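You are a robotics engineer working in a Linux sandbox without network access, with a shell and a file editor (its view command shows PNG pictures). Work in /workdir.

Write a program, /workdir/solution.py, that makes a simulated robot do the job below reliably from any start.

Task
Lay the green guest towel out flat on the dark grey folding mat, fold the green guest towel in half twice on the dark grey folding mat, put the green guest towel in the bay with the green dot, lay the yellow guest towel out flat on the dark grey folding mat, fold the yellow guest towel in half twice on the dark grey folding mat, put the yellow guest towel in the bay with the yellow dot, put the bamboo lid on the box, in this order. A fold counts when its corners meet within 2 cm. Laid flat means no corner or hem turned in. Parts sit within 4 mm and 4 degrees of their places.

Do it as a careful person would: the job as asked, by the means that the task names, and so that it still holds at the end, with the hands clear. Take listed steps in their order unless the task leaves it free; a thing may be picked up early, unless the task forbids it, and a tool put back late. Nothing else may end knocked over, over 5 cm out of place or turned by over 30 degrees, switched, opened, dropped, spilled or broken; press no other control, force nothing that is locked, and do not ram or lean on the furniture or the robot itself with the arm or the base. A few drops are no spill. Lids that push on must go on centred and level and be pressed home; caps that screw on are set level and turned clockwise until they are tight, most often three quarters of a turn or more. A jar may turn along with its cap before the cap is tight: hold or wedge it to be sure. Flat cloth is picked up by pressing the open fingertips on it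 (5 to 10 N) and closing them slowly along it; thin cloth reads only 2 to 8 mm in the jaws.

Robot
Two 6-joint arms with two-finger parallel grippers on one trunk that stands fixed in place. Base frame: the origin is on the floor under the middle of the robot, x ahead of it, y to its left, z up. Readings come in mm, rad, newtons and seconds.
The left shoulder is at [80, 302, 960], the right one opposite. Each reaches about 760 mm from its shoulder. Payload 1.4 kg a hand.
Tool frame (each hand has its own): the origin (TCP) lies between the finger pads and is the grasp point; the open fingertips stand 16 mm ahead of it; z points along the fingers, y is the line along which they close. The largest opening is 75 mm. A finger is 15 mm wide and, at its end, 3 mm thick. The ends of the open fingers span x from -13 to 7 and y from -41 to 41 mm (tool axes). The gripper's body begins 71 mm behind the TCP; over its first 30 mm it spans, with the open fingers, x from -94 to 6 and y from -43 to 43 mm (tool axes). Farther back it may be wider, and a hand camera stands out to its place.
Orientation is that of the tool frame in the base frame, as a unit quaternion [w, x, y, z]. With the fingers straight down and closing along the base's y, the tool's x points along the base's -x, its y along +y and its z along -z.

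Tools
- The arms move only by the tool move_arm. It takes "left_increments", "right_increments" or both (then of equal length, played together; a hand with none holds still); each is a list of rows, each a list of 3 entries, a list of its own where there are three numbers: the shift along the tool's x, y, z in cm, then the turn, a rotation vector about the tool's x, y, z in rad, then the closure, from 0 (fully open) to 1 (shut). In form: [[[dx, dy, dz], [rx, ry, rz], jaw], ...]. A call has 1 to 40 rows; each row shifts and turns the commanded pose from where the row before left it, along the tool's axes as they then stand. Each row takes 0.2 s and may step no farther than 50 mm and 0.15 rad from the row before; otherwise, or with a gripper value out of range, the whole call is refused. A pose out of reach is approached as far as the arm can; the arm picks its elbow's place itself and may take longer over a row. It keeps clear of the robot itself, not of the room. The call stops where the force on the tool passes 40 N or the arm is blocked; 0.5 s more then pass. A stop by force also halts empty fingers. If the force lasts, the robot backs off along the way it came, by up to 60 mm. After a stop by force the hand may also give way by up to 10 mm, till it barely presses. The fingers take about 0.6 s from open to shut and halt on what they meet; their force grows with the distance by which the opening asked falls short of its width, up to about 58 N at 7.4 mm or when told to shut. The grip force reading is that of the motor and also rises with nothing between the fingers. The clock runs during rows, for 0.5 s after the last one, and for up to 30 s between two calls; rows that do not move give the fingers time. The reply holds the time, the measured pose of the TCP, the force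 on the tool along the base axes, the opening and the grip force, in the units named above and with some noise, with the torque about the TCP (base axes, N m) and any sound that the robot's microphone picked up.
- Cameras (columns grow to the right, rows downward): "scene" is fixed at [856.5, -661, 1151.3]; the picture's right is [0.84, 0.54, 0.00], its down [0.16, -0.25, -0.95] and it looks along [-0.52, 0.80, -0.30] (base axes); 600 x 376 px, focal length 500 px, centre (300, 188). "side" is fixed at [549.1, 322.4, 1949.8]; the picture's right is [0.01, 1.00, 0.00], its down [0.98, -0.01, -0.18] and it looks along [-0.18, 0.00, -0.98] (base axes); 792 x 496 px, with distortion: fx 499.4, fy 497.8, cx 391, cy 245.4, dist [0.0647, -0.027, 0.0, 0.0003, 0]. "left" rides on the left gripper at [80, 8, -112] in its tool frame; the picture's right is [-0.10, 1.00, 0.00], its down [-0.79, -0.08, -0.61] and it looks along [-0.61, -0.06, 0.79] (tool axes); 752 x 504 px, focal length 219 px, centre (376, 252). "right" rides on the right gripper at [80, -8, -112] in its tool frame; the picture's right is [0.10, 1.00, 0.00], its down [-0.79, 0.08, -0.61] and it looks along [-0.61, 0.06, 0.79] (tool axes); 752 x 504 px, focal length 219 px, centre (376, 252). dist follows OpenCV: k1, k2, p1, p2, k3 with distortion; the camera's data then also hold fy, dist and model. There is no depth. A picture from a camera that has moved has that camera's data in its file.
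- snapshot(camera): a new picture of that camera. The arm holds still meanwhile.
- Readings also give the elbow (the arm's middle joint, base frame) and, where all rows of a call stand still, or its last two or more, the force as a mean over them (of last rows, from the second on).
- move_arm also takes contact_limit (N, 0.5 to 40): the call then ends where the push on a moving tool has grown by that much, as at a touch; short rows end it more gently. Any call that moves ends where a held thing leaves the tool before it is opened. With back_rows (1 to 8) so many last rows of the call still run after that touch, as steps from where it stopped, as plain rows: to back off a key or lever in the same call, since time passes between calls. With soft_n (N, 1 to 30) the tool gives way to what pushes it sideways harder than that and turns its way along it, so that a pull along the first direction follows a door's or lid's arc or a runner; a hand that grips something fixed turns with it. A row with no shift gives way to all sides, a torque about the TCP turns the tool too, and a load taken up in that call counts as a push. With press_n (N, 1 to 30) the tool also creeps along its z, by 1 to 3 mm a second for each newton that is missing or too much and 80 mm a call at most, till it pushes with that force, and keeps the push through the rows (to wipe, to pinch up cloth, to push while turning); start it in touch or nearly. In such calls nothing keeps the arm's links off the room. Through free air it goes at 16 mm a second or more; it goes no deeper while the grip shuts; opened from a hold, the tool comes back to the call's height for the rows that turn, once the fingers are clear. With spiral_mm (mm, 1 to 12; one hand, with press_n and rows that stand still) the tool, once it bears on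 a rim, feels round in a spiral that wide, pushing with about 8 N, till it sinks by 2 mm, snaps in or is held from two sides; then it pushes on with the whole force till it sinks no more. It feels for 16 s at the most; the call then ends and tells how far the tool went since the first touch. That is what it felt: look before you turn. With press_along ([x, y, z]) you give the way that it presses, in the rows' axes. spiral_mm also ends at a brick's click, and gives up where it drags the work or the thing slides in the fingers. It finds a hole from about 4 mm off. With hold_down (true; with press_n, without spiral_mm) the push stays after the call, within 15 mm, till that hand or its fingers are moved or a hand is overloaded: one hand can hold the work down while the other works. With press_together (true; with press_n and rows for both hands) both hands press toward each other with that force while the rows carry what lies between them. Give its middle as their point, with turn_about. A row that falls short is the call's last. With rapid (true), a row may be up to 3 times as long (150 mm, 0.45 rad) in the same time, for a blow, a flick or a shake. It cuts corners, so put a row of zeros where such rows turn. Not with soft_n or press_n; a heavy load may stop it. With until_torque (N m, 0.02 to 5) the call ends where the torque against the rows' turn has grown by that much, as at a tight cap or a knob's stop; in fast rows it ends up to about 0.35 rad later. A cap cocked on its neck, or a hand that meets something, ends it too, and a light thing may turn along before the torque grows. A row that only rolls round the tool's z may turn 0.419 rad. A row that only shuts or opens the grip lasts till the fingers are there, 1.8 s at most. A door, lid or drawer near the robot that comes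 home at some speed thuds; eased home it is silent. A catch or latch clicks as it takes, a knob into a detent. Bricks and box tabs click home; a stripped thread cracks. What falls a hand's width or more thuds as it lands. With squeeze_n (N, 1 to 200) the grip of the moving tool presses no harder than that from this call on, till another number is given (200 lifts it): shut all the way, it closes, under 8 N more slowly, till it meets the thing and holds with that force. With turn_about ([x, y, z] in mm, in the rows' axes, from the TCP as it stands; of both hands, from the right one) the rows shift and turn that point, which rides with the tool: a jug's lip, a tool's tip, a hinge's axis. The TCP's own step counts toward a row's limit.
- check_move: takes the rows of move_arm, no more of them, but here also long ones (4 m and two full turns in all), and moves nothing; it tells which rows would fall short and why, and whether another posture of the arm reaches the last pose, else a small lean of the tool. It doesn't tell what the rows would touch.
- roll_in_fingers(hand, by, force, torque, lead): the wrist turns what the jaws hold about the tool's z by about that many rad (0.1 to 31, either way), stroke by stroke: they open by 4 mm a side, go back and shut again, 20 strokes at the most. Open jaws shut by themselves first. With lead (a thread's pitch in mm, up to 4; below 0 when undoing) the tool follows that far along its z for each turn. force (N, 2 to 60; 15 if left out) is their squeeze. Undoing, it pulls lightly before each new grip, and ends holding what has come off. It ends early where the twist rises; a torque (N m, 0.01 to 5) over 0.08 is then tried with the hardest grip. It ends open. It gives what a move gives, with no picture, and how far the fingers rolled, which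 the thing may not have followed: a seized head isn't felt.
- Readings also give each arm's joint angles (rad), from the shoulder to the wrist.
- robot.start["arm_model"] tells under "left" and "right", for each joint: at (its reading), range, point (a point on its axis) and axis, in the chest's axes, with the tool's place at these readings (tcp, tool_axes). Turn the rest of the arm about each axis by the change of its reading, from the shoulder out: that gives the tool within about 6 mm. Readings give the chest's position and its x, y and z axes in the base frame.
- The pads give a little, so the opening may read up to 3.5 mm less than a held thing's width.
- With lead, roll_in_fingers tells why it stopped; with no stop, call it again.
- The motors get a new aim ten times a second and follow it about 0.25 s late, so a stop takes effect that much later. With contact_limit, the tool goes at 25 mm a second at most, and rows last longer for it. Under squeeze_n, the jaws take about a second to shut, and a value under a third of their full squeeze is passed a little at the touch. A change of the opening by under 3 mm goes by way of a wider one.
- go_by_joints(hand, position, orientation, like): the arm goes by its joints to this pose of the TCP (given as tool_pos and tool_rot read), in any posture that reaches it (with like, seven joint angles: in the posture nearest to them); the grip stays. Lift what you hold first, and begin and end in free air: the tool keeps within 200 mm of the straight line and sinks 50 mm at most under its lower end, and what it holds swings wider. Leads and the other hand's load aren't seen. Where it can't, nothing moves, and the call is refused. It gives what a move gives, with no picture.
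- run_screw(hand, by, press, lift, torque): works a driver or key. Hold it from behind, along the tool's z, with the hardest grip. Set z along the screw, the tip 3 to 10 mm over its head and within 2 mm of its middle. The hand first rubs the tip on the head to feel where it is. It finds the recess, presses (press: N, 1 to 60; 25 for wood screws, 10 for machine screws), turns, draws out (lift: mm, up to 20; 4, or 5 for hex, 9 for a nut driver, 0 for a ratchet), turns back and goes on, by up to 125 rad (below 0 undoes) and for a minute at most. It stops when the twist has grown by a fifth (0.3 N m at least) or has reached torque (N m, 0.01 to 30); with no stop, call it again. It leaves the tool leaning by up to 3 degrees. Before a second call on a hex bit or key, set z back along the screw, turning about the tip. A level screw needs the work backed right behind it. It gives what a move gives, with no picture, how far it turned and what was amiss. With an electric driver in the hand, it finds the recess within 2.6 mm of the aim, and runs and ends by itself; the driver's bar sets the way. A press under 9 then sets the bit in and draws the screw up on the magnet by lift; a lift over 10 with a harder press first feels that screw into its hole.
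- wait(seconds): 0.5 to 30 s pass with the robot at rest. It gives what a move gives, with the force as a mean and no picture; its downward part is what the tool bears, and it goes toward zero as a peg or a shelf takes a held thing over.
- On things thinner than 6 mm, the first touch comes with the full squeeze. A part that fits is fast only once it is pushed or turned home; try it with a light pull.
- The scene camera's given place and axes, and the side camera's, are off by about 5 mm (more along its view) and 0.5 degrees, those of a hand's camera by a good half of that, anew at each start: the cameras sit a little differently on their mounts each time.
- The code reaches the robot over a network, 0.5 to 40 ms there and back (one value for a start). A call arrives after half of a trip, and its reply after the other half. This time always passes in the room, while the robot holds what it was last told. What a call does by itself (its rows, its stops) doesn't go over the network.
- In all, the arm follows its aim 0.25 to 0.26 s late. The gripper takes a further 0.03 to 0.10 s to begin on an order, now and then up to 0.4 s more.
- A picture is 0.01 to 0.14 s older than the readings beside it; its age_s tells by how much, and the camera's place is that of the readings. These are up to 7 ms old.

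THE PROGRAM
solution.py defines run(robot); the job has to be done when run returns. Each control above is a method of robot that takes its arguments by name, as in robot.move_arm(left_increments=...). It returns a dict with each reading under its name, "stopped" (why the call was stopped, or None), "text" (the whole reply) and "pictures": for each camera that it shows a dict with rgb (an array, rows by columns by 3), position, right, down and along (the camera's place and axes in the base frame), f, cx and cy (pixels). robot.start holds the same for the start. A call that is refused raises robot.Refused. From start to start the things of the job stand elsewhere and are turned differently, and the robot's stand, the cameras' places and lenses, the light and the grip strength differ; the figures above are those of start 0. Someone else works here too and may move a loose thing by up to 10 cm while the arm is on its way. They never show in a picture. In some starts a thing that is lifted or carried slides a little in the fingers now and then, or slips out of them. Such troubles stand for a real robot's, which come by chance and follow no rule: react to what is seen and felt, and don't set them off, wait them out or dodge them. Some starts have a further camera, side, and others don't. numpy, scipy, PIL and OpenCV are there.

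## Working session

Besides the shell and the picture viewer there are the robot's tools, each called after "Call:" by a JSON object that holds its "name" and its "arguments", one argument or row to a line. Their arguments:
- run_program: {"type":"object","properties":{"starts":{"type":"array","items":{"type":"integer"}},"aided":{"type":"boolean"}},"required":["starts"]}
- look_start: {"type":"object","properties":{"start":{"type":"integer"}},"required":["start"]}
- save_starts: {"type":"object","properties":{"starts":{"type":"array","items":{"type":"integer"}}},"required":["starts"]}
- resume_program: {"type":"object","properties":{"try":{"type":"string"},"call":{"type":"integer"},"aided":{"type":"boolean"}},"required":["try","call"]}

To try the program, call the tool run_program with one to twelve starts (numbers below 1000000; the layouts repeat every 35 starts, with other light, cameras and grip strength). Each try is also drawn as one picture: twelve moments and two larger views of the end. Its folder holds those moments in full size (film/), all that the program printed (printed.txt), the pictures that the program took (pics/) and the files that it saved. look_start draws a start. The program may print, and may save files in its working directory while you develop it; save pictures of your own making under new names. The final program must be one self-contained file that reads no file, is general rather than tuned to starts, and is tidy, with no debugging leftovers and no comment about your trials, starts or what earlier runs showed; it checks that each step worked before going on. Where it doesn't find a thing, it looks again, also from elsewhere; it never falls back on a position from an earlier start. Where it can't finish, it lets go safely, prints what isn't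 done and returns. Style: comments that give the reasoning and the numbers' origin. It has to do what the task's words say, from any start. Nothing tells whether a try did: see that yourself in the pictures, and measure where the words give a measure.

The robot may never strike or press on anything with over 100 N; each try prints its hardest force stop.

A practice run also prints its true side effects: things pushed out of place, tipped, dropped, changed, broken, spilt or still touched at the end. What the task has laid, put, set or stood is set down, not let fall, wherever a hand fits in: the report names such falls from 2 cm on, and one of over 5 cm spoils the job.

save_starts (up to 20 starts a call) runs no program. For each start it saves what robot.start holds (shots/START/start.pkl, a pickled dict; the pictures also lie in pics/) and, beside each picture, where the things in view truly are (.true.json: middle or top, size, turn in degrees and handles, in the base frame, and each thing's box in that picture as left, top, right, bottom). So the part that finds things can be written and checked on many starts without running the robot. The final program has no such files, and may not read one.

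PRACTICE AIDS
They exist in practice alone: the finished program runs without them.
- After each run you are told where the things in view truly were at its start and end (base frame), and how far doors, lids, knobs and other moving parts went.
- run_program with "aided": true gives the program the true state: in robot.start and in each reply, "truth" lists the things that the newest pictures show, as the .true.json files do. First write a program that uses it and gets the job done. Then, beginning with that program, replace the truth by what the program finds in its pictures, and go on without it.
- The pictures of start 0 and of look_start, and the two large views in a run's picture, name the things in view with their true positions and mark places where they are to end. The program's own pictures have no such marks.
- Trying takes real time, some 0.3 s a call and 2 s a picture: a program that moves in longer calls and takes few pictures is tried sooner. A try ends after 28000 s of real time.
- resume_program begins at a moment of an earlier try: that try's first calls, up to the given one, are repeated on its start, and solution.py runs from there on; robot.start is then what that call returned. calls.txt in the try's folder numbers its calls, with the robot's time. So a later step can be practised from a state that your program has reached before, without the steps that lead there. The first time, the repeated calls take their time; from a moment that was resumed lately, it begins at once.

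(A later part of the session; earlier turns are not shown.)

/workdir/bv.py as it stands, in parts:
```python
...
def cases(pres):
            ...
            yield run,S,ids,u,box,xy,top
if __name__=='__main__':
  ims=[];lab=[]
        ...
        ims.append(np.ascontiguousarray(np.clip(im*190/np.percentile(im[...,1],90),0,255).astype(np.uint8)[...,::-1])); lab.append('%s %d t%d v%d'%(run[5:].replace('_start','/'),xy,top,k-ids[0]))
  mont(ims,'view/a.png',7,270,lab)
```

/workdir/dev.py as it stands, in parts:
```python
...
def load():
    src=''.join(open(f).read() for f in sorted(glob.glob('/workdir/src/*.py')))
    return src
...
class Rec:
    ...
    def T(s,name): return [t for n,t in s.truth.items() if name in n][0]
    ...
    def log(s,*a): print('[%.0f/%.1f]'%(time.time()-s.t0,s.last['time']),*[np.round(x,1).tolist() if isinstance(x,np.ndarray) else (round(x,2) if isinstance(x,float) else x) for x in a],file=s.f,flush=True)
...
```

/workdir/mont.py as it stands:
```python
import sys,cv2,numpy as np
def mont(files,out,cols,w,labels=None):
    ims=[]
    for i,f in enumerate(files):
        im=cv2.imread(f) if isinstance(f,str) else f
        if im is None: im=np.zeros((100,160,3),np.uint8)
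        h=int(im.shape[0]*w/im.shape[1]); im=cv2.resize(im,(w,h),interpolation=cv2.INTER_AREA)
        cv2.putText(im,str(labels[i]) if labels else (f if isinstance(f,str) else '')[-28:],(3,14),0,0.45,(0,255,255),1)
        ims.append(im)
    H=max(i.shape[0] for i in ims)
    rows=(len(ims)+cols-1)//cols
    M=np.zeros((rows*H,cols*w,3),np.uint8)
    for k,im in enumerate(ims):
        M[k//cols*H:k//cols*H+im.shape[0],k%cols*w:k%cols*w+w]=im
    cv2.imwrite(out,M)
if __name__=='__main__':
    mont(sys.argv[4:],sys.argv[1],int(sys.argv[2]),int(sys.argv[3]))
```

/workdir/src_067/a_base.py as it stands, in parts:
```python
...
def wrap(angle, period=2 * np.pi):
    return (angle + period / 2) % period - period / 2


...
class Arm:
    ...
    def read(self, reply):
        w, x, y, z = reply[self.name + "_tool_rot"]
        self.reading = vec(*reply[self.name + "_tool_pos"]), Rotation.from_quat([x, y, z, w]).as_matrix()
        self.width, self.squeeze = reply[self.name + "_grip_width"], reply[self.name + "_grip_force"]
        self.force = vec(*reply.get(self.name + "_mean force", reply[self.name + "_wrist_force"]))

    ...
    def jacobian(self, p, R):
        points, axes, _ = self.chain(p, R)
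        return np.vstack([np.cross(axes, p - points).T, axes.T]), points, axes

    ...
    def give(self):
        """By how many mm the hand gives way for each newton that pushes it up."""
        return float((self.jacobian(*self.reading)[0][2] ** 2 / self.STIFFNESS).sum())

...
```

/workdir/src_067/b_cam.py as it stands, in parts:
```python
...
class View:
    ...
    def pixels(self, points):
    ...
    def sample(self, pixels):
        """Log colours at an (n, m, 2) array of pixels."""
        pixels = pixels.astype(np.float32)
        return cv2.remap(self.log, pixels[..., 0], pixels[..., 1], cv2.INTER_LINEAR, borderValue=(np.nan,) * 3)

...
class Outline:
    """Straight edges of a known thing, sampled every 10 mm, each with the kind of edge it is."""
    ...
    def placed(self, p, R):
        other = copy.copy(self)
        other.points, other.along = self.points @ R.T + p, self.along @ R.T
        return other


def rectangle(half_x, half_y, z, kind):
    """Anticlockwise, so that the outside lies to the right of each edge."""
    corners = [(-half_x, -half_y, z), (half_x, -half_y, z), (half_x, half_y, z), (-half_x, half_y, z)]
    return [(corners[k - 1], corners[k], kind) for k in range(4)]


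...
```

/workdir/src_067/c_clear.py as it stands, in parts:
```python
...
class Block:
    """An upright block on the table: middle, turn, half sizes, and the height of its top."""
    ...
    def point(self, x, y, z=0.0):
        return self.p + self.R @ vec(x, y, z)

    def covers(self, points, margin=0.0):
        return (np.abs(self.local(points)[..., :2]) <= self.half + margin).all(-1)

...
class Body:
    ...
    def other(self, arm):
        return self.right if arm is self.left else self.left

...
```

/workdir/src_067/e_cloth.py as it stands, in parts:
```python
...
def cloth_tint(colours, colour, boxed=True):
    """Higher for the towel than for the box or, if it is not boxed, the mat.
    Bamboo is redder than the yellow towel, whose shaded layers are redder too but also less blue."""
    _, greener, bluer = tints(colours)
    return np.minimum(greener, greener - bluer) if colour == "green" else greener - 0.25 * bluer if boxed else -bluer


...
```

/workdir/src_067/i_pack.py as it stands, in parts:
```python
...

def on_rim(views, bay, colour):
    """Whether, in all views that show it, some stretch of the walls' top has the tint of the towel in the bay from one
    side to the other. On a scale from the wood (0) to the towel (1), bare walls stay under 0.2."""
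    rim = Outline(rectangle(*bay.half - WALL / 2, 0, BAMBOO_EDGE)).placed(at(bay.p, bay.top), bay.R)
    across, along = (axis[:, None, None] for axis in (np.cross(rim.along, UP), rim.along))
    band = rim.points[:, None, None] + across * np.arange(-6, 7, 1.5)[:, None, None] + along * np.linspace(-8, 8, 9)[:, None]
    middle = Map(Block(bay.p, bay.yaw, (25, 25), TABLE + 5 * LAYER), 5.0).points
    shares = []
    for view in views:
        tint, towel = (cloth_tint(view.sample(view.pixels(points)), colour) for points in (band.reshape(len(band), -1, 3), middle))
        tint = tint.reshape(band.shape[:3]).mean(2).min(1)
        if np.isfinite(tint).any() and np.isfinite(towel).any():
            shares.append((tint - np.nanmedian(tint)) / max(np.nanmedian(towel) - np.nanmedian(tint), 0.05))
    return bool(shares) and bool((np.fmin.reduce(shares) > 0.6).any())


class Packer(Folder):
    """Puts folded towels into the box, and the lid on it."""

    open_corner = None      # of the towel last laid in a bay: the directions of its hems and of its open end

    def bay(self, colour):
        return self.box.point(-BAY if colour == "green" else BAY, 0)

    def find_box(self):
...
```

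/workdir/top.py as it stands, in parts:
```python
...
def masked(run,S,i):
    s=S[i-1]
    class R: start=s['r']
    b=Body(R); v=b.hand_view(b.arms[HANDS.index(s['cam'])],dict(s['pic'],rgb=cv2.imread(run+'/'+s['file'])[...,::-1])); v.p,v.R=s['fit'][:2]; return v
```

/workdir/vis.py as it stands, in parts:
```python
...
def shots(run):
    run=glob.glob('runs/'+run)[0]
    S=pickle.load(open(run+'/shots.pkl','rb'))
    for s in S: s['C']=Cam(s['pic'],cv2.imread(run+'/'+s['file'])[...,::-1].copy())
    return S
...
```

```bash
cd /workdir && cat > bw.py <<'E'
from bv import *
def cover(v,bay,colour,z,N,E):
    st=np.arange(-95,95,1.5); P=at(bay.p,TABLE+z)+st[:,None,None]*N+st[:,None]*E
    def tint(P): return cloth_tint(v.sample(v.pixels(P)),colour)
    rim=Outline(rectangle(*bay.half - WALL / 2, 0, BAMBOO_EDGE)).placed(at(bay.p, bay.top), bay.R).points
    wood=np.nanmedian(tint(rim[None])); own=np.nanmedian(tint(Map(Block(bay.p, bay.yaw, (25, 25), TABLE + 30), 5.0).points))
    c=(cv2.GaussianBlur(tint(P),(0,0),1)-wood)/max(own-wood,0.05)
    through=P+(v.p-P)*(bay.top-P[...,2:])/(v.p[2]-P[...,2:])
    c[~bay.covers(through,-WALL-1)]=np.nan
    return c,st
if __name__=='__main__':
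  ims=[];lab=[];D=[]
  for run,S,ids,u,box,xy,top in cases(sys.argv[1:]):
    bay=Block(box.point(-BAY if u['colour']=='green' else BAY,0),box.yaw,(BAY,CASE[1]),BOX_TOP)
    V=[masked(run,S,k) for k in ids[:3]]; D.append((run,V,u,bay,xy,top))
    N,E=u['N'],u['E']; N=max((s*a for a in bay.R.T[:2] for s in(1,-1)),key=lambda a:a@N); E=max((s*a for a in bay.R.T[:2] for s in(1,-1)),key=lambda a:a@E)
    C=[cover(v,bay,u['colour'],28,N,E)[0] for v in V]; st=np.arange(-95,95,1.5)
    h=np.fmin.reduce(C); m=ndimage.binary_opening(h>0.5,iterations=2); L=ndimage.label(m)[0]; m=L==np.bincount(L.ravel())[1:].argmax()+1
    pts=np.argwhere(m)*1.5-95; (cx,cy),(w,hh),a=cv2.minAreaRect(np.float32(pts)); a2=wrap(a,90)
    if abs(a2-a)>45 and abs(a2-a)<135: w,hh=hh,w
    t='%s %d t%d n%d'%(run[5:].replace('_start','/'),xy,top,len(V)); print(t.ljust(22),u['colour'][0],'N %d E %d yaw %.0f fill %.2f area %.2f'%(w,hh,a2,m.sum()*2.25/w/hh,m.sum()*2.25/130**2),'ext N',pts[:,0].min(),pts[:,0].max(),'E',pts[:,1].min(),pts[:,1].max(),'<<<'*(xy>=33))
    im=np.dstack([np.where(np.isnan(c),60,np.clip(c,0,1)*255) for c in (C*3)[:3]]).astype(np.uint8); ims.append(cv2.resize(im,None,fx=2,fy=2)); lab.append(t)
  mont(ims,'view/a.png',9,205,lab)
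E
python bw.py 063 064 065 066 067; grep -n "^BAY\|^CASE\|^WALL\|BOX_TOP.*=\|BOX_FLOOR.*=" src/*.py
```

```text
063/20 31 t45 n1       g N 147 E 141 yaw 5 fill 0.70 area 0.87 ext N -86.0 61.0 E -69.5 77.5 
063/71 14 t44 n1       g N 124 E 134 yaw -5 fill 0.94 area 0.93 ext N -74.0 59.5 E -69.5 70.0 
063/75 16 t41 n1       g N 138 E 134 yaw 7 fill 0.90 area 0.99 ext N -75.5 62.5 E -66.5 76.0 
063/75 28 t41 n1       g N 131 E 141 yaw -3 fill 0.91 area 1.00 ext N -68.0 64.0 E -68.0 74.5 
063/80 22 t43 n1       g N 133 E 138 yaw -8 fill 0.89 area 0.97 ext N -89.0 56.5 E -72.5 70.0 
064/20 140 t84 n1      g N 97 E 173 yaw -34 fill 0.70 area 0.69 ext N -80.0 47.5 E -95.0 65.5 <<<
065/107 17 t44 n3      g N 127 E 138 yaw 0 fill 0.95 area 0.99 ext N -69.5 58.0 E -66.5 71.5 
065/107 29 t42 n1      y N 134 E 143 yaw -2 fill 0.82 area 0.94 ext N -72.5 65.5 E -63.5 77.5 
065/107 22 t44 n1      y N 144 E 133 yaw 0 fill 0.81 area 0.92 ext N -81.5 62.5 E -63.5 70.0 
065/107 18 t44 n2      y N 138 E 132 yaw 0 fill 0.86 area 0.93 ext N -75.5 62.5 E -65.0 67.0 
065/118 28 t46 n1      g N 135 E 137 yaw -4 fill 0.87 area 0.96 ext N -65.0 70.0 E -77.0 65.5 
065/121 28 t55 n1      g N 116 E 153 yaw -11 fill 0.70 area 0.74 ext N -84.5 53.5 E -71.0 64.0 
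065/125 158 t66 n3     g N 142 E 155 yaw 8 fill 0.65 area 0.85 ext N -69.5 73.0 E -95.0 64.0 <<<
065/125 18 t49 n2      y N 132 E 136 yaw 16 fill 0.84 area 0.90 ext N -71.0 77.5 E -78.5 70.0 
065/127 18 t47 n3      g N 138 E 142 yaw -2 fill 0.86 area 1.01 ext N -80.0 59.5 E -71.0 73.0 
065/127 32 t43 n1      y N 148 E 115 yaw 0 fill 0.76 area 0.77 ext N -81.5 67.0 E -54.5 61.0 
065/127 16 t48 n2      y N 153 E 131 yaw -10 fill 0.75 area 0.89 ext N -95.0 68.5 E -63.5 70.0 
065/131 22 t48 n1      g N 135 E 134 yaw -4 fill 0.91 area 0.98 ext N -74.0 62.5 E -68.0 70.0 
065/134 15 t59 n1      g N 124 E 138 yaw -45 fill 0.88 area 0.89 ext N -75.5 77.5 E -83.0 82.0 
065/136 20 t50 n3      g N 132 E 135 yaw -2 fill 0.90 area 0.96 ext N -74.0 59.5 E -71.0 64.0 
065/136 32 t44 n1      y N 151 E 135 yaw 2 fill 0.83 area 1.01 ext N -84.5 65.5 E -60.5 76.0 
065/136 18 t47 n1      y N 152 E 133 yaw -2 fill 0.80 area 0.96 ext N -84.5 68.5 E -60.5 74.5 
065/138 16 t48 n3      g N 134 E 137 yaw 4 fill 0.88 area 0.96 ext N -75.5 65.5 E -74.0 59.5 
065/138 18 t36 n2      y N 140 E 130 yaw 4 fill 0.81 area 0.88 ext N -80.0 61.0 E -71.0 62.5 
066/141 21 t49 n1      g N 140 E 134 yaw 5 fill 0.86 area 0.95 ext N -78.5 59.5 E -71.0 67.0 
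066/143 179 t71 n3     g N 136 E 166 yaw 0 fill 0.81 area 1.08 ext N -69.5 67.0 E -95.0 71.5 <<<
066/151 26 t59 n3      g N 127 E 152 yaw -20 fill 0.81 area 0.94 ext N -87.5 68.5 E -62.0 94.0 
066/153 12 t39 n3      g N 132 E 131 yaw -4 fill 0.93 area 0.95 ext N -75.5 61.0 E -71.0 65.5 
066/159 20 t38 n3      g N 129 E 129 yaw -1 fill 0.89 area 0.88 ext N -66.5 62.5 E -63.5 67.0 
066/162 71 t59 n3      g N 137 E 154 yaw 20 fill 0.82 area 1.03 ext N -77.0 92.5 E -95.0 59.5 <<<
066/170 56 t72 n3      g N 124 E 156 yaw 24 fill 0.87 area 1.00 ext N -63.5 92.5 E -95.0 58.0 <<<
066/173 168 t66 n3     g N 152 E 155 yaw 0 fill 0.70 area 0.98 ext N -62.0 91.0 E -95.0 61.0 <<<
067/182 23 t43 n3      g N 131 E 133 yaw 6 fill 0.92 area 0.95 ext N -66.5 68.5 E -71.0 65.5 
067/186 37 t55 n3      g N 133 E 135 yaw -10 fill 0.87 area 0.93 ext N -72.5 65.5 E -90.5 50.5 <<<
067/189 16 t41 n3      g N 129 E 130 yaw -2 fill 0.92 area 0.92 ext N -68.0 61.0 E -72.5 61.0 
067/191 16 t40 n3      g N 133 E 135 yaw -1 fill 0.89 area 0.95 ext N -69.5 64.0 E -69.5 67.0 
067/195 125 t79 n3     g N 163 E 163 yaw 0 fill 0.77 area 1.22 ext N -72.5 91.0 E -95.0 68.5 <<<
067/197 16 t42 n3      g N 128 E 127 yaw -4 fill 0.92 area 0.89 ext N -63.5 65.5 E -63.5 70.0 
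067/197 21 t47 n3      y N 126 E 138 yaw -10 fill 0.87 area 0.91 ext N -69.5 65.5 E -56.0 91.0 
067/207 34 t55 n1      g N 141 E 143 yaw -12 fill 0.83 area 0.99 ext N -83.0 74.5 E -93.5 52.0 <<<
src/a_base.py:28:CASE = (173.0, 88.0)            # half length and half width of the box and of its lid
src/a_base.py:29:BAY = 85.0                      # from the middle of the box to that of a bay
src/a_base.py:30:BOX_FLOOR, BOX_TOP = TABLE + 6, TABLE + 55
src/a_base.py:32:WALL = 8.0                      # thickness of the box's walls/workdir/bw.py:6: RuntimeWarning: All-NaN slice encountered
  wood=np.nanmedian(tint(rim[None])); own=np.nanmedian(tint(Map(Block(bay.p, bay.yaw, (25, 25), TABLE + 30), 5.0).points))
```

View /workdir/view/a.png

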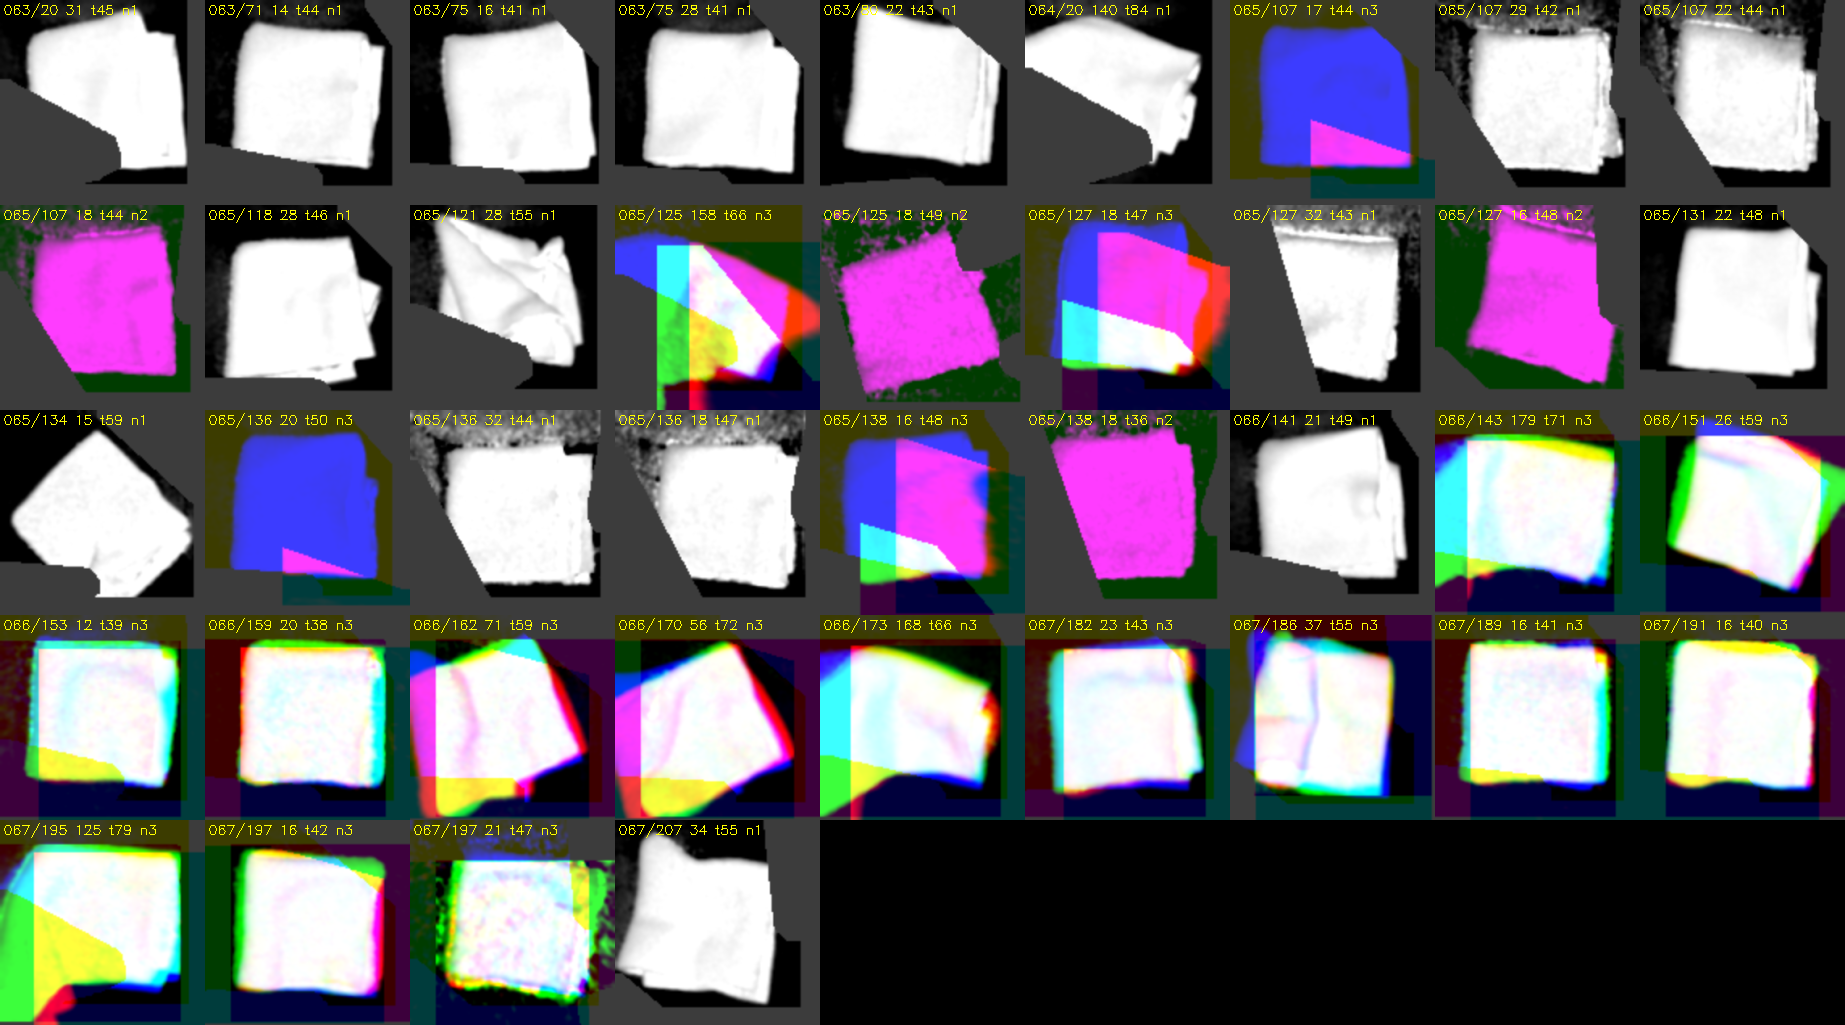

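```bash
cd /workdir && cp -r src src_068pre && python - <<'E'
s=open('src/i_pack.py').read()
a=s.index('def on_rim('); b=s.index('class Packer')
s=s[:a]+'''def shows_towel(views, bay, colour, patches):
    """Whether one of the patches of points has, row by row, the tint of the towel in the bay in all views that show it.
    On a scale from the wood (0) to the towel (1), bare walls stay under 0.3."""
    rim = Outline(rectangle(*bay.half - WALL / 2, 0, BAMBOO_EDGE)).placed(at(bay.p, bay.top), bay.R).points[None]
    middle = Map(Block(bay.p, bay.yaw, (25, 25), TABLE + 5 * LAYER), 5.0).points
    shares = []
    for view in views:
        tint, wood, towel = (cloth_tint(view.sample(view.pixels(points)), colour)
                             for points in (patches.reshape(len(patches), -1, 3), rim, middle))
        tint = tint.reshape(patches.shape[:3])
        # What lies below the rim is seen only through the bay's opening.
        rise = (bay.top - patches[..., 2:]) / (view.p[2] - patches[..., 2:])
        tint[(rise[..., 0] > 0) & ~bay.covers(patches + (view.p - patches) * rise, -WALL - 1)] = np.nan
        if np.isfinite(wood).any() and np.isfinite(towel).any():
            wood, towel = np.nanmedian(wood), np.nanmedian(towel)
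            shares.append((tint.mean(2).min(1) - wood) / max(towel - wood, 0.05))
    return bool(shares) and bool((np.fmin.reduce(shares) > 0.6).any())


def on_rim(views, bay, colour):
    """Whether the towel covers some stretch of the walls' top from one side to the other."""
    rim = Outline(rectangle(*bay.half - WALL / 2, 0, BAMBOO_EDGE)).placed(at(bay.p, bay.top), bay.R)
    across, along = (axis[:, None, None] for axis in (np.cross(rim.along, UP), rim.along))
    return shows_towel(views, bay, colour,
                       rim.points[:, None, None] + across * np.arange(-6, 7, 1.5)[:, None, None] + along * np.linspace(-8, 8, 9)[:, None])


def up_the_wall(views, bay, colour, end):
    """Whether the creased side climbs the wall, as it does where the bottom layer has slipped out of the pinch and
    lies bunched under it. At the height of its upper edge, an even stack ends at most 78 mm from the bay's middle."""
    back = min((*bay.R.T[:2], *-bay.R.T[:2]), key=lambda axis: axis @ end)
    places = np.arange(-72, 73, 3)[:, None, None, None] + np.linspace(-5, 5, 7)[:, None]
    return shows_towel(views, bay, colour,
                       at(bay.p, TABLE + 28) + back * vec(81, 83, 85)[:, None, None] + np.cross(UP, back) * places)


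'''+s[b:]
open('src/i_pack.py','w').write(s)
E
cat > bx.py <<'E'
from bv import *
import dev
for run,S,ids,u,box,xy,top in cases(sys.argv[1:]):
    bay=Block(box.point(-BAY if u['colour']=='green' else BAY,0),box.yaw,(BAY,CASE[1]),BOX_TOP)
    V=[masked(run,S,k) for k in ids[:3]]
    print(('%s %d t%d n%d'%(run[5:].replace('_start','/'),xy,top,len(V))).ljust(22),u['colour'][0],'wall all',up_the_wall(V,bay,u['colour'],u['E']),'surveys',up_the_wall(V[1:],bay,u['colour'],u['E']) if len(V)>2 else '-','rim',on_rim(V,bay,u['colour']),on_rim(V[1:],bay,u['colour']) if len(V)>2 else '-','<<<'*(xy>=33))
E
python bx.py 063 064 065 066 067
python - <<'E'
from dev import *
import re
for n in (186,207,191,197,195,189):
    run='runs/067_start%d'%n; S=pickle.load(open(run+'/shots.pkl','rb')); L=open(run+'/log.txt').read().split('\n')
    for l in L:
        if re.search(r'\]    flap ',l):
            t=float(re.match(r'\[\d+/([\d.]+)',l)[1]); s=[s for s in S if s['r']['time']>t][0]
            a=Arm(s['cam'],s['r']); p,R=a.reading; p=p-70*UP; a.reading=(p,R)
            J=a.jacobian(p,R)[0]; F=np.linalg.inv(J.T)[:3]
            print(n,s['cam'],p.round(),'z',R[:,2].round(2),'x',R[:,0].round(2),'give %.2f'%a.give(),'F',a.force,'fric',np.round(F[2]*1000,1),s['r'][s['cam']+'_joint angles'])
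E
```

```text
063/20 31 t45 n1       g wall all False surveys - rim False - 
063/71 14 t44 n1       g wall all False surveys - rim False - 
063/75 16 t41 n1       g wall all False surveys - rim False - 
063/75 28 t41 n1       g wall all False surveys - rim False - 
063/80 22 t43 n1       g wall all False surveys - rim False - 
064/20 140 t84 n1      g wall all True surveys - rim False - <<<
065/107 17 t44 n3      g wall all False surveys False rim False False 
065/107 29 t42 n1      y wall all False surveys - rim False - 
065/107 22 t44 n1      y wall all False surveys - rim False - 
065/107 18 t44 n2      y wall all False surveys - rim False - 
065/118 28 t46 n1      g wall all False surveys - rim False - 
065/121 28 t55 n1      g wall all False surveys - rim False - 
065/125 158 t66 n3     g wall all True surveys False rim True True <<<
065/125 18 t49 n2      y wall all False surveys - rim False - 
065/127 18 t47 n3      g wall all False surveys False rim False False 
065/127 32 t43 n1      y wall all False surveys - rim False - 
065/127 16 t48 n2      y wall all False surveys - rim False - 
065/131 22 t48 n1      g wall all False surveys - rim False - 
065/134 15 t59 n1      g wall all False surveys - rim False - 
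065/136 20 t50 n3      g wall all False surveys False rim False False 
065/136 32 t44 n1      y wall all False surveys - rim False - 
065/136 18 t47 n1      y wall all False surveys - rim False - 
065/138 16 t48 n3      g wall all False surveys False rim False False 
065/138 18 t36 n2      y wall all False surveys - rim False - 
066/141 21 t49 n1      g wall all False surveys - rim False - 
066/143 179 t71 n3     g wall all True surveys True rim True True <<<
066/151 26 t59 n3      g wall all False surveys False rim False False 
066/153 12 t39 n3      g wall all False surveys False rim False False 
066/159 20 t38 n3      g wall all False surveys False rim False False 
066/162 71 t59 n3      g wall all True surveys True rim False False <<<
066/170 56 t72 n3      g wall all True surveys True rim False False <<<
066/173 168 t66 n3     g wall all True surveys True rim True True <<<
067/182 23 t43 n3      g wall all False surveys False rim False False 
067/186 37 t55 n3      g wall all True surveys False rim False False <<<
067/189 16 t41 n3      g wall all False surveys False rim False False 
067/191 16 t40 n3      g wall all False surveys False rim False False 
067/195 125 t79 n3     g wall all True surveys True rim False False <<<
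067/197 16 t42 n3      g wall all False surveys False rim False False 
067/197 21 t47 n3      y wall all False surveys False rim False False 
067/207 34 t55 n1      g wall all True surveys - rim False - <<<
186 right [ 475. -145.  770.] z [ 0.62  0.09 -0.78] x [-0.77  0.28 -0.58] give 4.68 F [0.  0.2 1.7] fric [-0.  -3.1 -0.4  3.5  0.   0. ] [0.354, 0.389, 0.0, 2.065, 0.017, 1.702, 0.564]
207 right [ 469. -158.  770.] z [ 0.64  0.15 -0.75] x [-0.76  0.19 -0.62] give 4.72 F [0.8 0.1 1.1] fric [-0.  -3.4 -0.3  3.7 -0.  -0. ] [0.314, 0.347, 0.0, 2.154, -0.077, 1.63, 0.426]
191 right [ 470. -151.  767.] z [ 0.6   0.14 -0.79] x [-0.8   0.13 -0.58] give 4.41 F [-0.6 -0.1  1. ] fric [ 0.  -3.1 -0.4  3.5 -0.   0. ] [0.333, 0.387, 0.0, 2.068, 0.031, 1.639, 0.403]
197 right [ 457. -155.  760.] z [ 0.47  0.16 -0.87] x [-0.88  0.09 -0.46] give 3.54 F [ 0.2 -0.4  1.7] fric [ 0.  -2.9 -0.4  3.4 -0.   0. ] [0.309, 0.428, 0.0, 1.977, 0.216, 1.56, 0.363]
197 left [ 442. -163.  775.] z [ 0.73  0.03 -0.69] x [-0.69  0.03 -0.73] give 6.54 F [ 0.8 -2.2 -0.4] fric [ 0.  -1.6 -0.8  2.4 -0.   0. ] [1.016, 1.196, 0.0, 0.618, 0.845, 2.255, 0.82]
195 left [465.  87. 773.] z [ 0.07 -0.24 -0.97] x [-1.   -0.05 -0.06] give 3.26 F [-1.9  0.8 -0.2] fric [-0.  -1.8 -0.8  2.7  0.  -0. ] [0.374, 0.82, 0.0, 1.23, 0.934, 1.374, 0.433]
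189 left [486. 151. 767.] z [ 0.03 -0.21 -0.98] x [-1.   -0.01 -0.03] give 3.09 F [-2.1  0.1 -1.5] fric [-0.  -1.8 -0.8  2.6  0.  -0. ] [0.239, 0.89, 0.0, 1.127, 1.044, 1.37, 0.253]
```

```bash
cd /workdir && grep -n "^ *\(20[5-9]\|21[0-3]\)\b" runs/067_start186/calls.txt | cut -c1-300; grep -h "passed its limit\|blocked" runs/06[3-7]*/log.txt | grep -v "closing\|touch\|trouble" | cut -c1-150 | grep -v "L 23" ; grep -n -B2 -A2 "passed its" runs/067_start201/log.txt | cut -c1-200; python - <<'E'
from dev import *
import re
from mont import mont
ims=[];lab=[]
for n in (186,207,191):
    run='runs/067_start%d'%n; S=pickle.load(open(run+'/shots.pkl','rb')); L=open(run+'/log.txt').read().split('\n')
    for l in L:
        if re.search(r'\]    flap ',l):
            t=float(re.match(r'\[\d+/([\d.]+)',l)[1]); k=[k for k,s in enumerate(S) if s['r']['time']>t][0]
            for j in (k-3,k): ims.append(cv2.imread(run+'/'+S[j]['file'])); lab.append('%d %s'%(n,S[j]['file']))
            print(n,[(t['name'],t.get('centre'),t.get('top_z')) for t in S[k]['truth']])
mont(ims,'view/a.png',3,600,lab)
E
```

```text
205:205 259.4 s check_move
206:206 261.9 s move_arm
207:207 261.9 s snapshot
208:208 263.0 s move_arm
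209:209 264.5 s move_arm
210:210 265.6 s move_arm
211:211 267.6 s move_arm
212:212 269.5 s move_arm
213:213 270.4 s move_arm
[695/181.8] #134 L 5 [286, 200, 760] F [-0.8, 0.5, 1.6] w 54.7 0.0 R 5 [300, 14, 764] F [0.8, 1.3, -0.1] w 55.1 0.0 stopped in row 5 (left hand): the 
[709/186.1] #138 L 8 [292, 204, 760] F [-8.4, 3.2, 28.1] w 27.7 0.1 R 8 [300, 17, 763] F [-1.5, -1.8, 9.8] w 25.4 0.6 stopped in row 3 (left hand): th
[1285/403.3] #301 L 3 [458, -54, 766] F [2.1, -2.2, 0.8] w 55.6 0.4 stopped in row 3 (left hand): the force on the tool passed its limit at 40 N (the 
[318/107.6] #85 L 9 [520, -14, 885] F [2.2, -1.1, -0.8] w 57.1 0.0 R 9 [378, -102, 879] F [1.4, 0.8, 0.0] w 59.6 3.9 left hand out of reach, approache
[330/115.3] #95 L 9 [519, -13, 884] F [0.4, -0.1, -0.5] w 54.9 0.1 R 9 [378, -102, 882] F [-0.4, 0.0, -0.3] w 54.9 0.1 left hand out of reach, approac
[1230/392.3] #314 L 5 [386, 56, 779] F [0.8, -0.5, 1.3] w 54.9 0.0 R 5 [344, -71, 757] F [-0.2, -0.8, 0.4] w 54.9 0.5 stopped in row 4 (right hand): t
[1246/396.3] #318 L 8 [388, 61, 776] F [1.0, -1.0, 2.5] w 44.8 0.0 R 8 [345, -71, 757] F [0.9, -0.1, 2.0] w 48.4 5.3 stopped in row 1 (right hand): th
[190/79.2] #68 L 5 [592, 210, 760] F [6.7, -1.1, -0.3] w 55.0 0.3 R 5 [491, 36, 749] F [-1.6, 0.0, 0.6] w 55.0 0.1 stopped in row 4 (right hand): the 
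[1318/434.6] #333 L 5 [457, 54, 763] F [1.9, -1.3, 0.3] w 54.5 0.0 R 5 [304, -7, 751] F [0.4, 0.3, 1.1] w 54.7 0.1 stopped in row 4 (right hand): the 
[182/61.4] #56 L 5 [605, 103, 766] F [0.8, -0.4, 0.0] w 55.1 0.1 R 5 [507, -50, 762] F [-0.3, 0.3, 0.3] w 55.1 0.2 stopped in row 4 (right hand): the 
[1237/404.4] #293 L 5 [391, 90, 766] F [0.6, -1.1, 0.1] w 54.7 0.1 R 5 [390, -117, 760] F [0.5, -0.9, 1.0] w 54.7 0.1 stopped in row 4 (right hand): t
[1217/370.5] #288 L 5 [320, 70, 757] F [0.6, 0.5, 0.1] w 54.8 0.1 R 5 [319, -78, 775] F [0.1, 2.1, 0.6] w 55.2 0.2 stopped in row 4 (left hand): the f
[1232/374.8] #292 L 8 [321, 71, 757] F [-4.5, 3.4, 7.7] w 49.6 0.0 R 8 [323, -72, 772] F [-0.1, 0.1, 1.9] w 44.8 0.3 stopped in row 1 (left hand): the
[218/57.7] #50 L 8 [489, 45, 766] F [-2.0, 1.2, 6.7] w 34.8 0.0 R 8 [364, -100, 764] F [-10.0, -6.1, 25.2] w 35.6 0.0 stopped in row 2 (right hand): t
[1393/482.3] #385 L 5 [299, 22, 764] F [0.4, 0.6, 0.4] w 54.4 0.1 R 5 [286, -152, 763] F [0.5, 0.1, 1.1] w 55.2 0.1 stopped in row 5 (right hand): the
[1067/359.2] #280 L 5 [495, 39, 767] F [-0.9, 0.7, 1.2] w 55.0 0.2 R 5 [425, -149, 760] F [0.7, 0.6, 0.0] w 55.2 0.0 stopped in row 4 (right hand): th
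[1166/387.1] #304 L 5 [343, 33, 763] F [1.3, -0.1, 1.1] w 54.7 0.0 R 5 [328, -160, 759] F [1.0, -0.1, -0.1] w 55.0 0.0 stopped in row 5 (right hand): 
[1181/391.8] #308 L 8 [344, 30, 763] F [-1.1, 1.2, 9.6] w 25.3 0.0 R 8 [330, -160, 760] F [-4.8, -2.6, 19.2] w 26.9 0.1 stopped in row 3 (right hand):
[200/65.9] #51 L 5 [596, 210, 764] F [1.0, -0.1, -0.4] w 55.0 0.1 R 5 [490, 37, 749] F [-0.2, -1.2, 1.0] w 54.6 0.0 stopped in row 3 (right hand): the
[1010/398.6] #279 L 5 [368, 205, 754] F [0.5, 0.4, 0.1] w 54.9 0.1 R 5 [475, 43, 760] F [-1.8, -1.8, 1.9] w 54.9 0.1 stopped in row 5 (left hand): the
[253/80.6] #68 L 7 [529, 139, 765] F [-0.9, 0.4, 7.3] w 7.0 2.1 R 7 [387, 29, 770] F [-6.0, -5.8, 18.1] w 6.0 5.4 stopped in row 5 (right hand): the f
[225/59.7] #50 L 7 [487, 46, 767] F [0.1, 0.9, 9.2] w 45.2 0.2 R 7 [364, -100, 764] F [-12.0, -6.0, 27.2] w 45.8 0.3 stopped in row 1 (right hand): th
[456/166.8] #129 L 3 [452, -77, 768] F [-1.6, 2.6, 2.0] w 55.6 0.1 stopped in row 3 (left hand): the force on the tool passed its limit at 40 N (the r
[2382/933.5] #664 L 3 [421, -133, 770] F [2.9, -4.9, 0.3] w 55.5 0.0 stopped in row 3 (left hand): the force on the tool passed its limit at 40 N (the
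[2836/1188.7] #891 L 2 [415, 368, 818] F [-0.5, -0.5, -0.3] w 40.6 0.0 stopped in row 2 (left hand): the force on the tool passed its limit at 40 N (t
[2889/1132.8] #846 L 3 [454, -76, 768] F [2.1, -3.7, 2.0] w 55.8 0.0 stopped in row 3 (left hand): the force on the tool passed its limit at 40 N (the
[1111/406.4] #325 L 3 [436, -129, 763] F [0.3, -0.5, -0.1] w 55.9 0.4 stopped in row 3 (left hand): the force on the tool passed its limit at 40 N (th
[1245/230.9] #188 L 3 [430, -130, 766] F [-0.5, 0.0, 0.4] w 56.8 0.1 stopped in row 3 (left hand): the force on the tool passed its limit at 40 N (the
[2558/475.8] #385 L 3 [432, -115, 773] F [3.2, -3.2, -0.7] w 56.1 0.0 stopped in row 3 (left hand): the force on the tool passed its limit at 40 N (th
[1836/330.9] #282 R 3 [459, 76, 766] F [-2.5, -0.6, 0.5] w 56.1 0.2 stopped in row 3 (right hand): the force on the tool passed its limit at 40 N (the
[1205/226.6] #191 L 3 [440, -124, 763] F [0.3, -0.3, 0.4] w 55.9 0.4 stopped in row 3 (left hand): the force on the tool passed its limit at 40 N (the
[2663/466.5] #335 L 5 [276, -156, 844] F [0.9, 0.0, 0.6] w 54.7 0.1 R 5 [484, -213, 823] F [0.5, 0.2, 0.0] w 54.9 0.0 left hand out of reach, approach
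[1504/265.6] #210 R 7 [467, -148, 774] F [-8.2, -1.7, 22.9] w 52.5 0.2 stopped in row 2 (right hand): the force on the tool passed its limit at 40 N (
[2464/1007.9] #1155 L 5 [607, 362, 822] F [3.1, 0.0, 1.7] w 0.0 0.4 stopped in row 3 (left hand): the force on the tool passed its limit at 40 N (the 
[1849/349.3] #278 R 5 [455, -156, 767] F [0.0, 0.4, 0.7] w 68.6 0.0 stopped in row 4 (right hand): the force on the tool passed its limit at 40 N (the
[1771/339.2] #284 R 3 [445, 59, 763] F [0.0, 0.0, 0.1] w 56.0 0.0 stopped in row 3 (right hand): the force on the tool passed its limit at 40 N (the r
[1751/330.4] #247 L 5 [327, 16, 765] F [0.9, -0.3, 1.4] w 31.8 0.1 R 5 [319, -147, 765] F [-0.4, 0.0, 0.3] w 32.5 0.0 stopped in row 5 (right hand): t
[1799/335.4] #251 L 7 [328, 12, 764] F [-0.5, 0.7, 7.3] w 4.5 7.3 R 7 [327, -148, 766] F [-6.1, -4.8, 17.7] w 4.5 13.3 stopped in row 5 (right hand): 
[2474/484.6] #372 R 3 [462, 79, 770] F [0.1, 1.6, -0.3] w 56.0 0.1 stopped in row 3 (right hand): the force on the tool passed its limit at 40 N (the 
[1931/376.9] #293 R 7 [459, -164, 768] F [-10.5, -1.5, 25.6] w 68.2 0.2 stopped in row 1 (right hand): the force on the tool passed its limit at 40 N 
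53-[1726/324.0] SHAPE 7 #239 green area 0.46 whole open 0.44 top 778 at [-52, -26]
54-[1726/324.0]    choice 0.0 c2:32 c1:44
55:[1751/330.4] #247 L 5 [327, 16, 765] F [0.9, -0.3, 1.4] w 31.8 0.1 R 5 [319, -147, 765] F [-0.4, 0.0, 0.3] w 32.5 0.0 stopped in row 5 (right hand): the force on the tool passed its limit at 40 N (
56:[1762/331.3]    touch a move ended early: stopped in row 5 (right hand): the force on the tool passed its limit at 40 N (the readings are from after the stop); the commanded pose is now the measure
57:[1799/335.4] #251 L 7 [328, 12, 764] F [-0.5, 0.7, 7.3] w 4.5 7.3 R 7 [327, -148, 766] F [-6.1, -4.8, 17.7] w 4.5 13.3 stopped in row 5 (right hand): the force on the tool passed its limit at 40 N 
58:[1848/341.2]    closing a move ended early: stopped in row 5 (right hand): the force on the tool passed its limit at 40 N (the readings are from after the stop); the commanded pose is now the measu
59-[1870/344.1]    pinch 32.0 [('l', 4.5), ('r', 4.5)]
60-[1904/350.0]    taut 175.78 205.69 1.0
--
74-[2449/473.6]    PAIRS L [-4, -7, 9] R [-7, -6, 7] low [131, 59] [-124, 60]
75-[2449/473.6]    strip side -1 L [-6.6, -6.4] R [-6.6, -5.9] uneven 12.79 tol 23
76:[2474/484.6] #372 R 3 [462, 79, 770] F [0.1, 1.6, -0.3] w 56.0 0.1 stopped in row 3 (right hand): the force on the tool passed its limit at 40 N (the readings are from after the stop); the commande
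77:[2480/485.6]    touch a move ended early: stopped in row 3 (right hand): the force on the tool passed its limit at 40 N (the readings are from after the stop); the commanded pose is now the measure
78-[2522/490.4]    pinch 56.0 [('r', 7.0)]
79-[2556/494.2]    top      tip [35, -33, 75] lean 0.34 e [72, 76, 14, -10] n [40, 35, 33, 39] z [3, 10, 90, 85] seen-true [-2.0, 3.0] seen-end [-3.0, 3.0]
186 [('green guest towel', [457.0, -101.0, 753.0], 781.0), ('dark grey folding mat', None, None), ('bay with the green dot', None, None), ('yellow guest towel', [356.0, -352.0, 754.0], 784.0), ('bay with the yellow dot', None, None), ('bamboo lid', [365.0, -499.0, 758.0], None), ('bamboo towel box', [370.0, 215.0, 767.0], None), ('blue t-shirt', [676.0, -377.0, 780.0], 855.0), ('red t-shirt', [380.0, 478.0, 770.0], 848.0)]
207 [('green guest towel', [449.0, -109.0, 754.0], 772.0), ('dark grey folding mat', None, None), ('bay with the green dot', None, None), ('yellow guest towel', [358.0, -344.0, 755.0], 792.0), ('bay with the yellow dot', None, None), ('bamboo lid', [409.0, -473.0, 758.0], None), ('bamboo towel box', [420.0, 215.0, 767.0], None), ('red t-shirt', [430.0, 478.0, 770.0], 848.0), ('blue t-shirt', [727.0, -378.0, 780.0], 854.0)]
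191 [('green guest towel', [449.0, -105.0, 753.0], 782.0), ('dark grey folding mat', None, None), ('bay with the green dot', None, None), ('yellow guest towel', [382.0, -335.0, 754.0], 780.0), ('bay with the yellow dot', None, None), ('bamboo lid', [454.0, -482.0, 758.0], None), ('bamboo towel box', [470.0, 215.0, 767.0], None), ('red t-shirt', [480.0, 478.0, 770.0], 848.0), ('blue t-shirt', [777.0, -378.0, 780.0], 854.0)]
```

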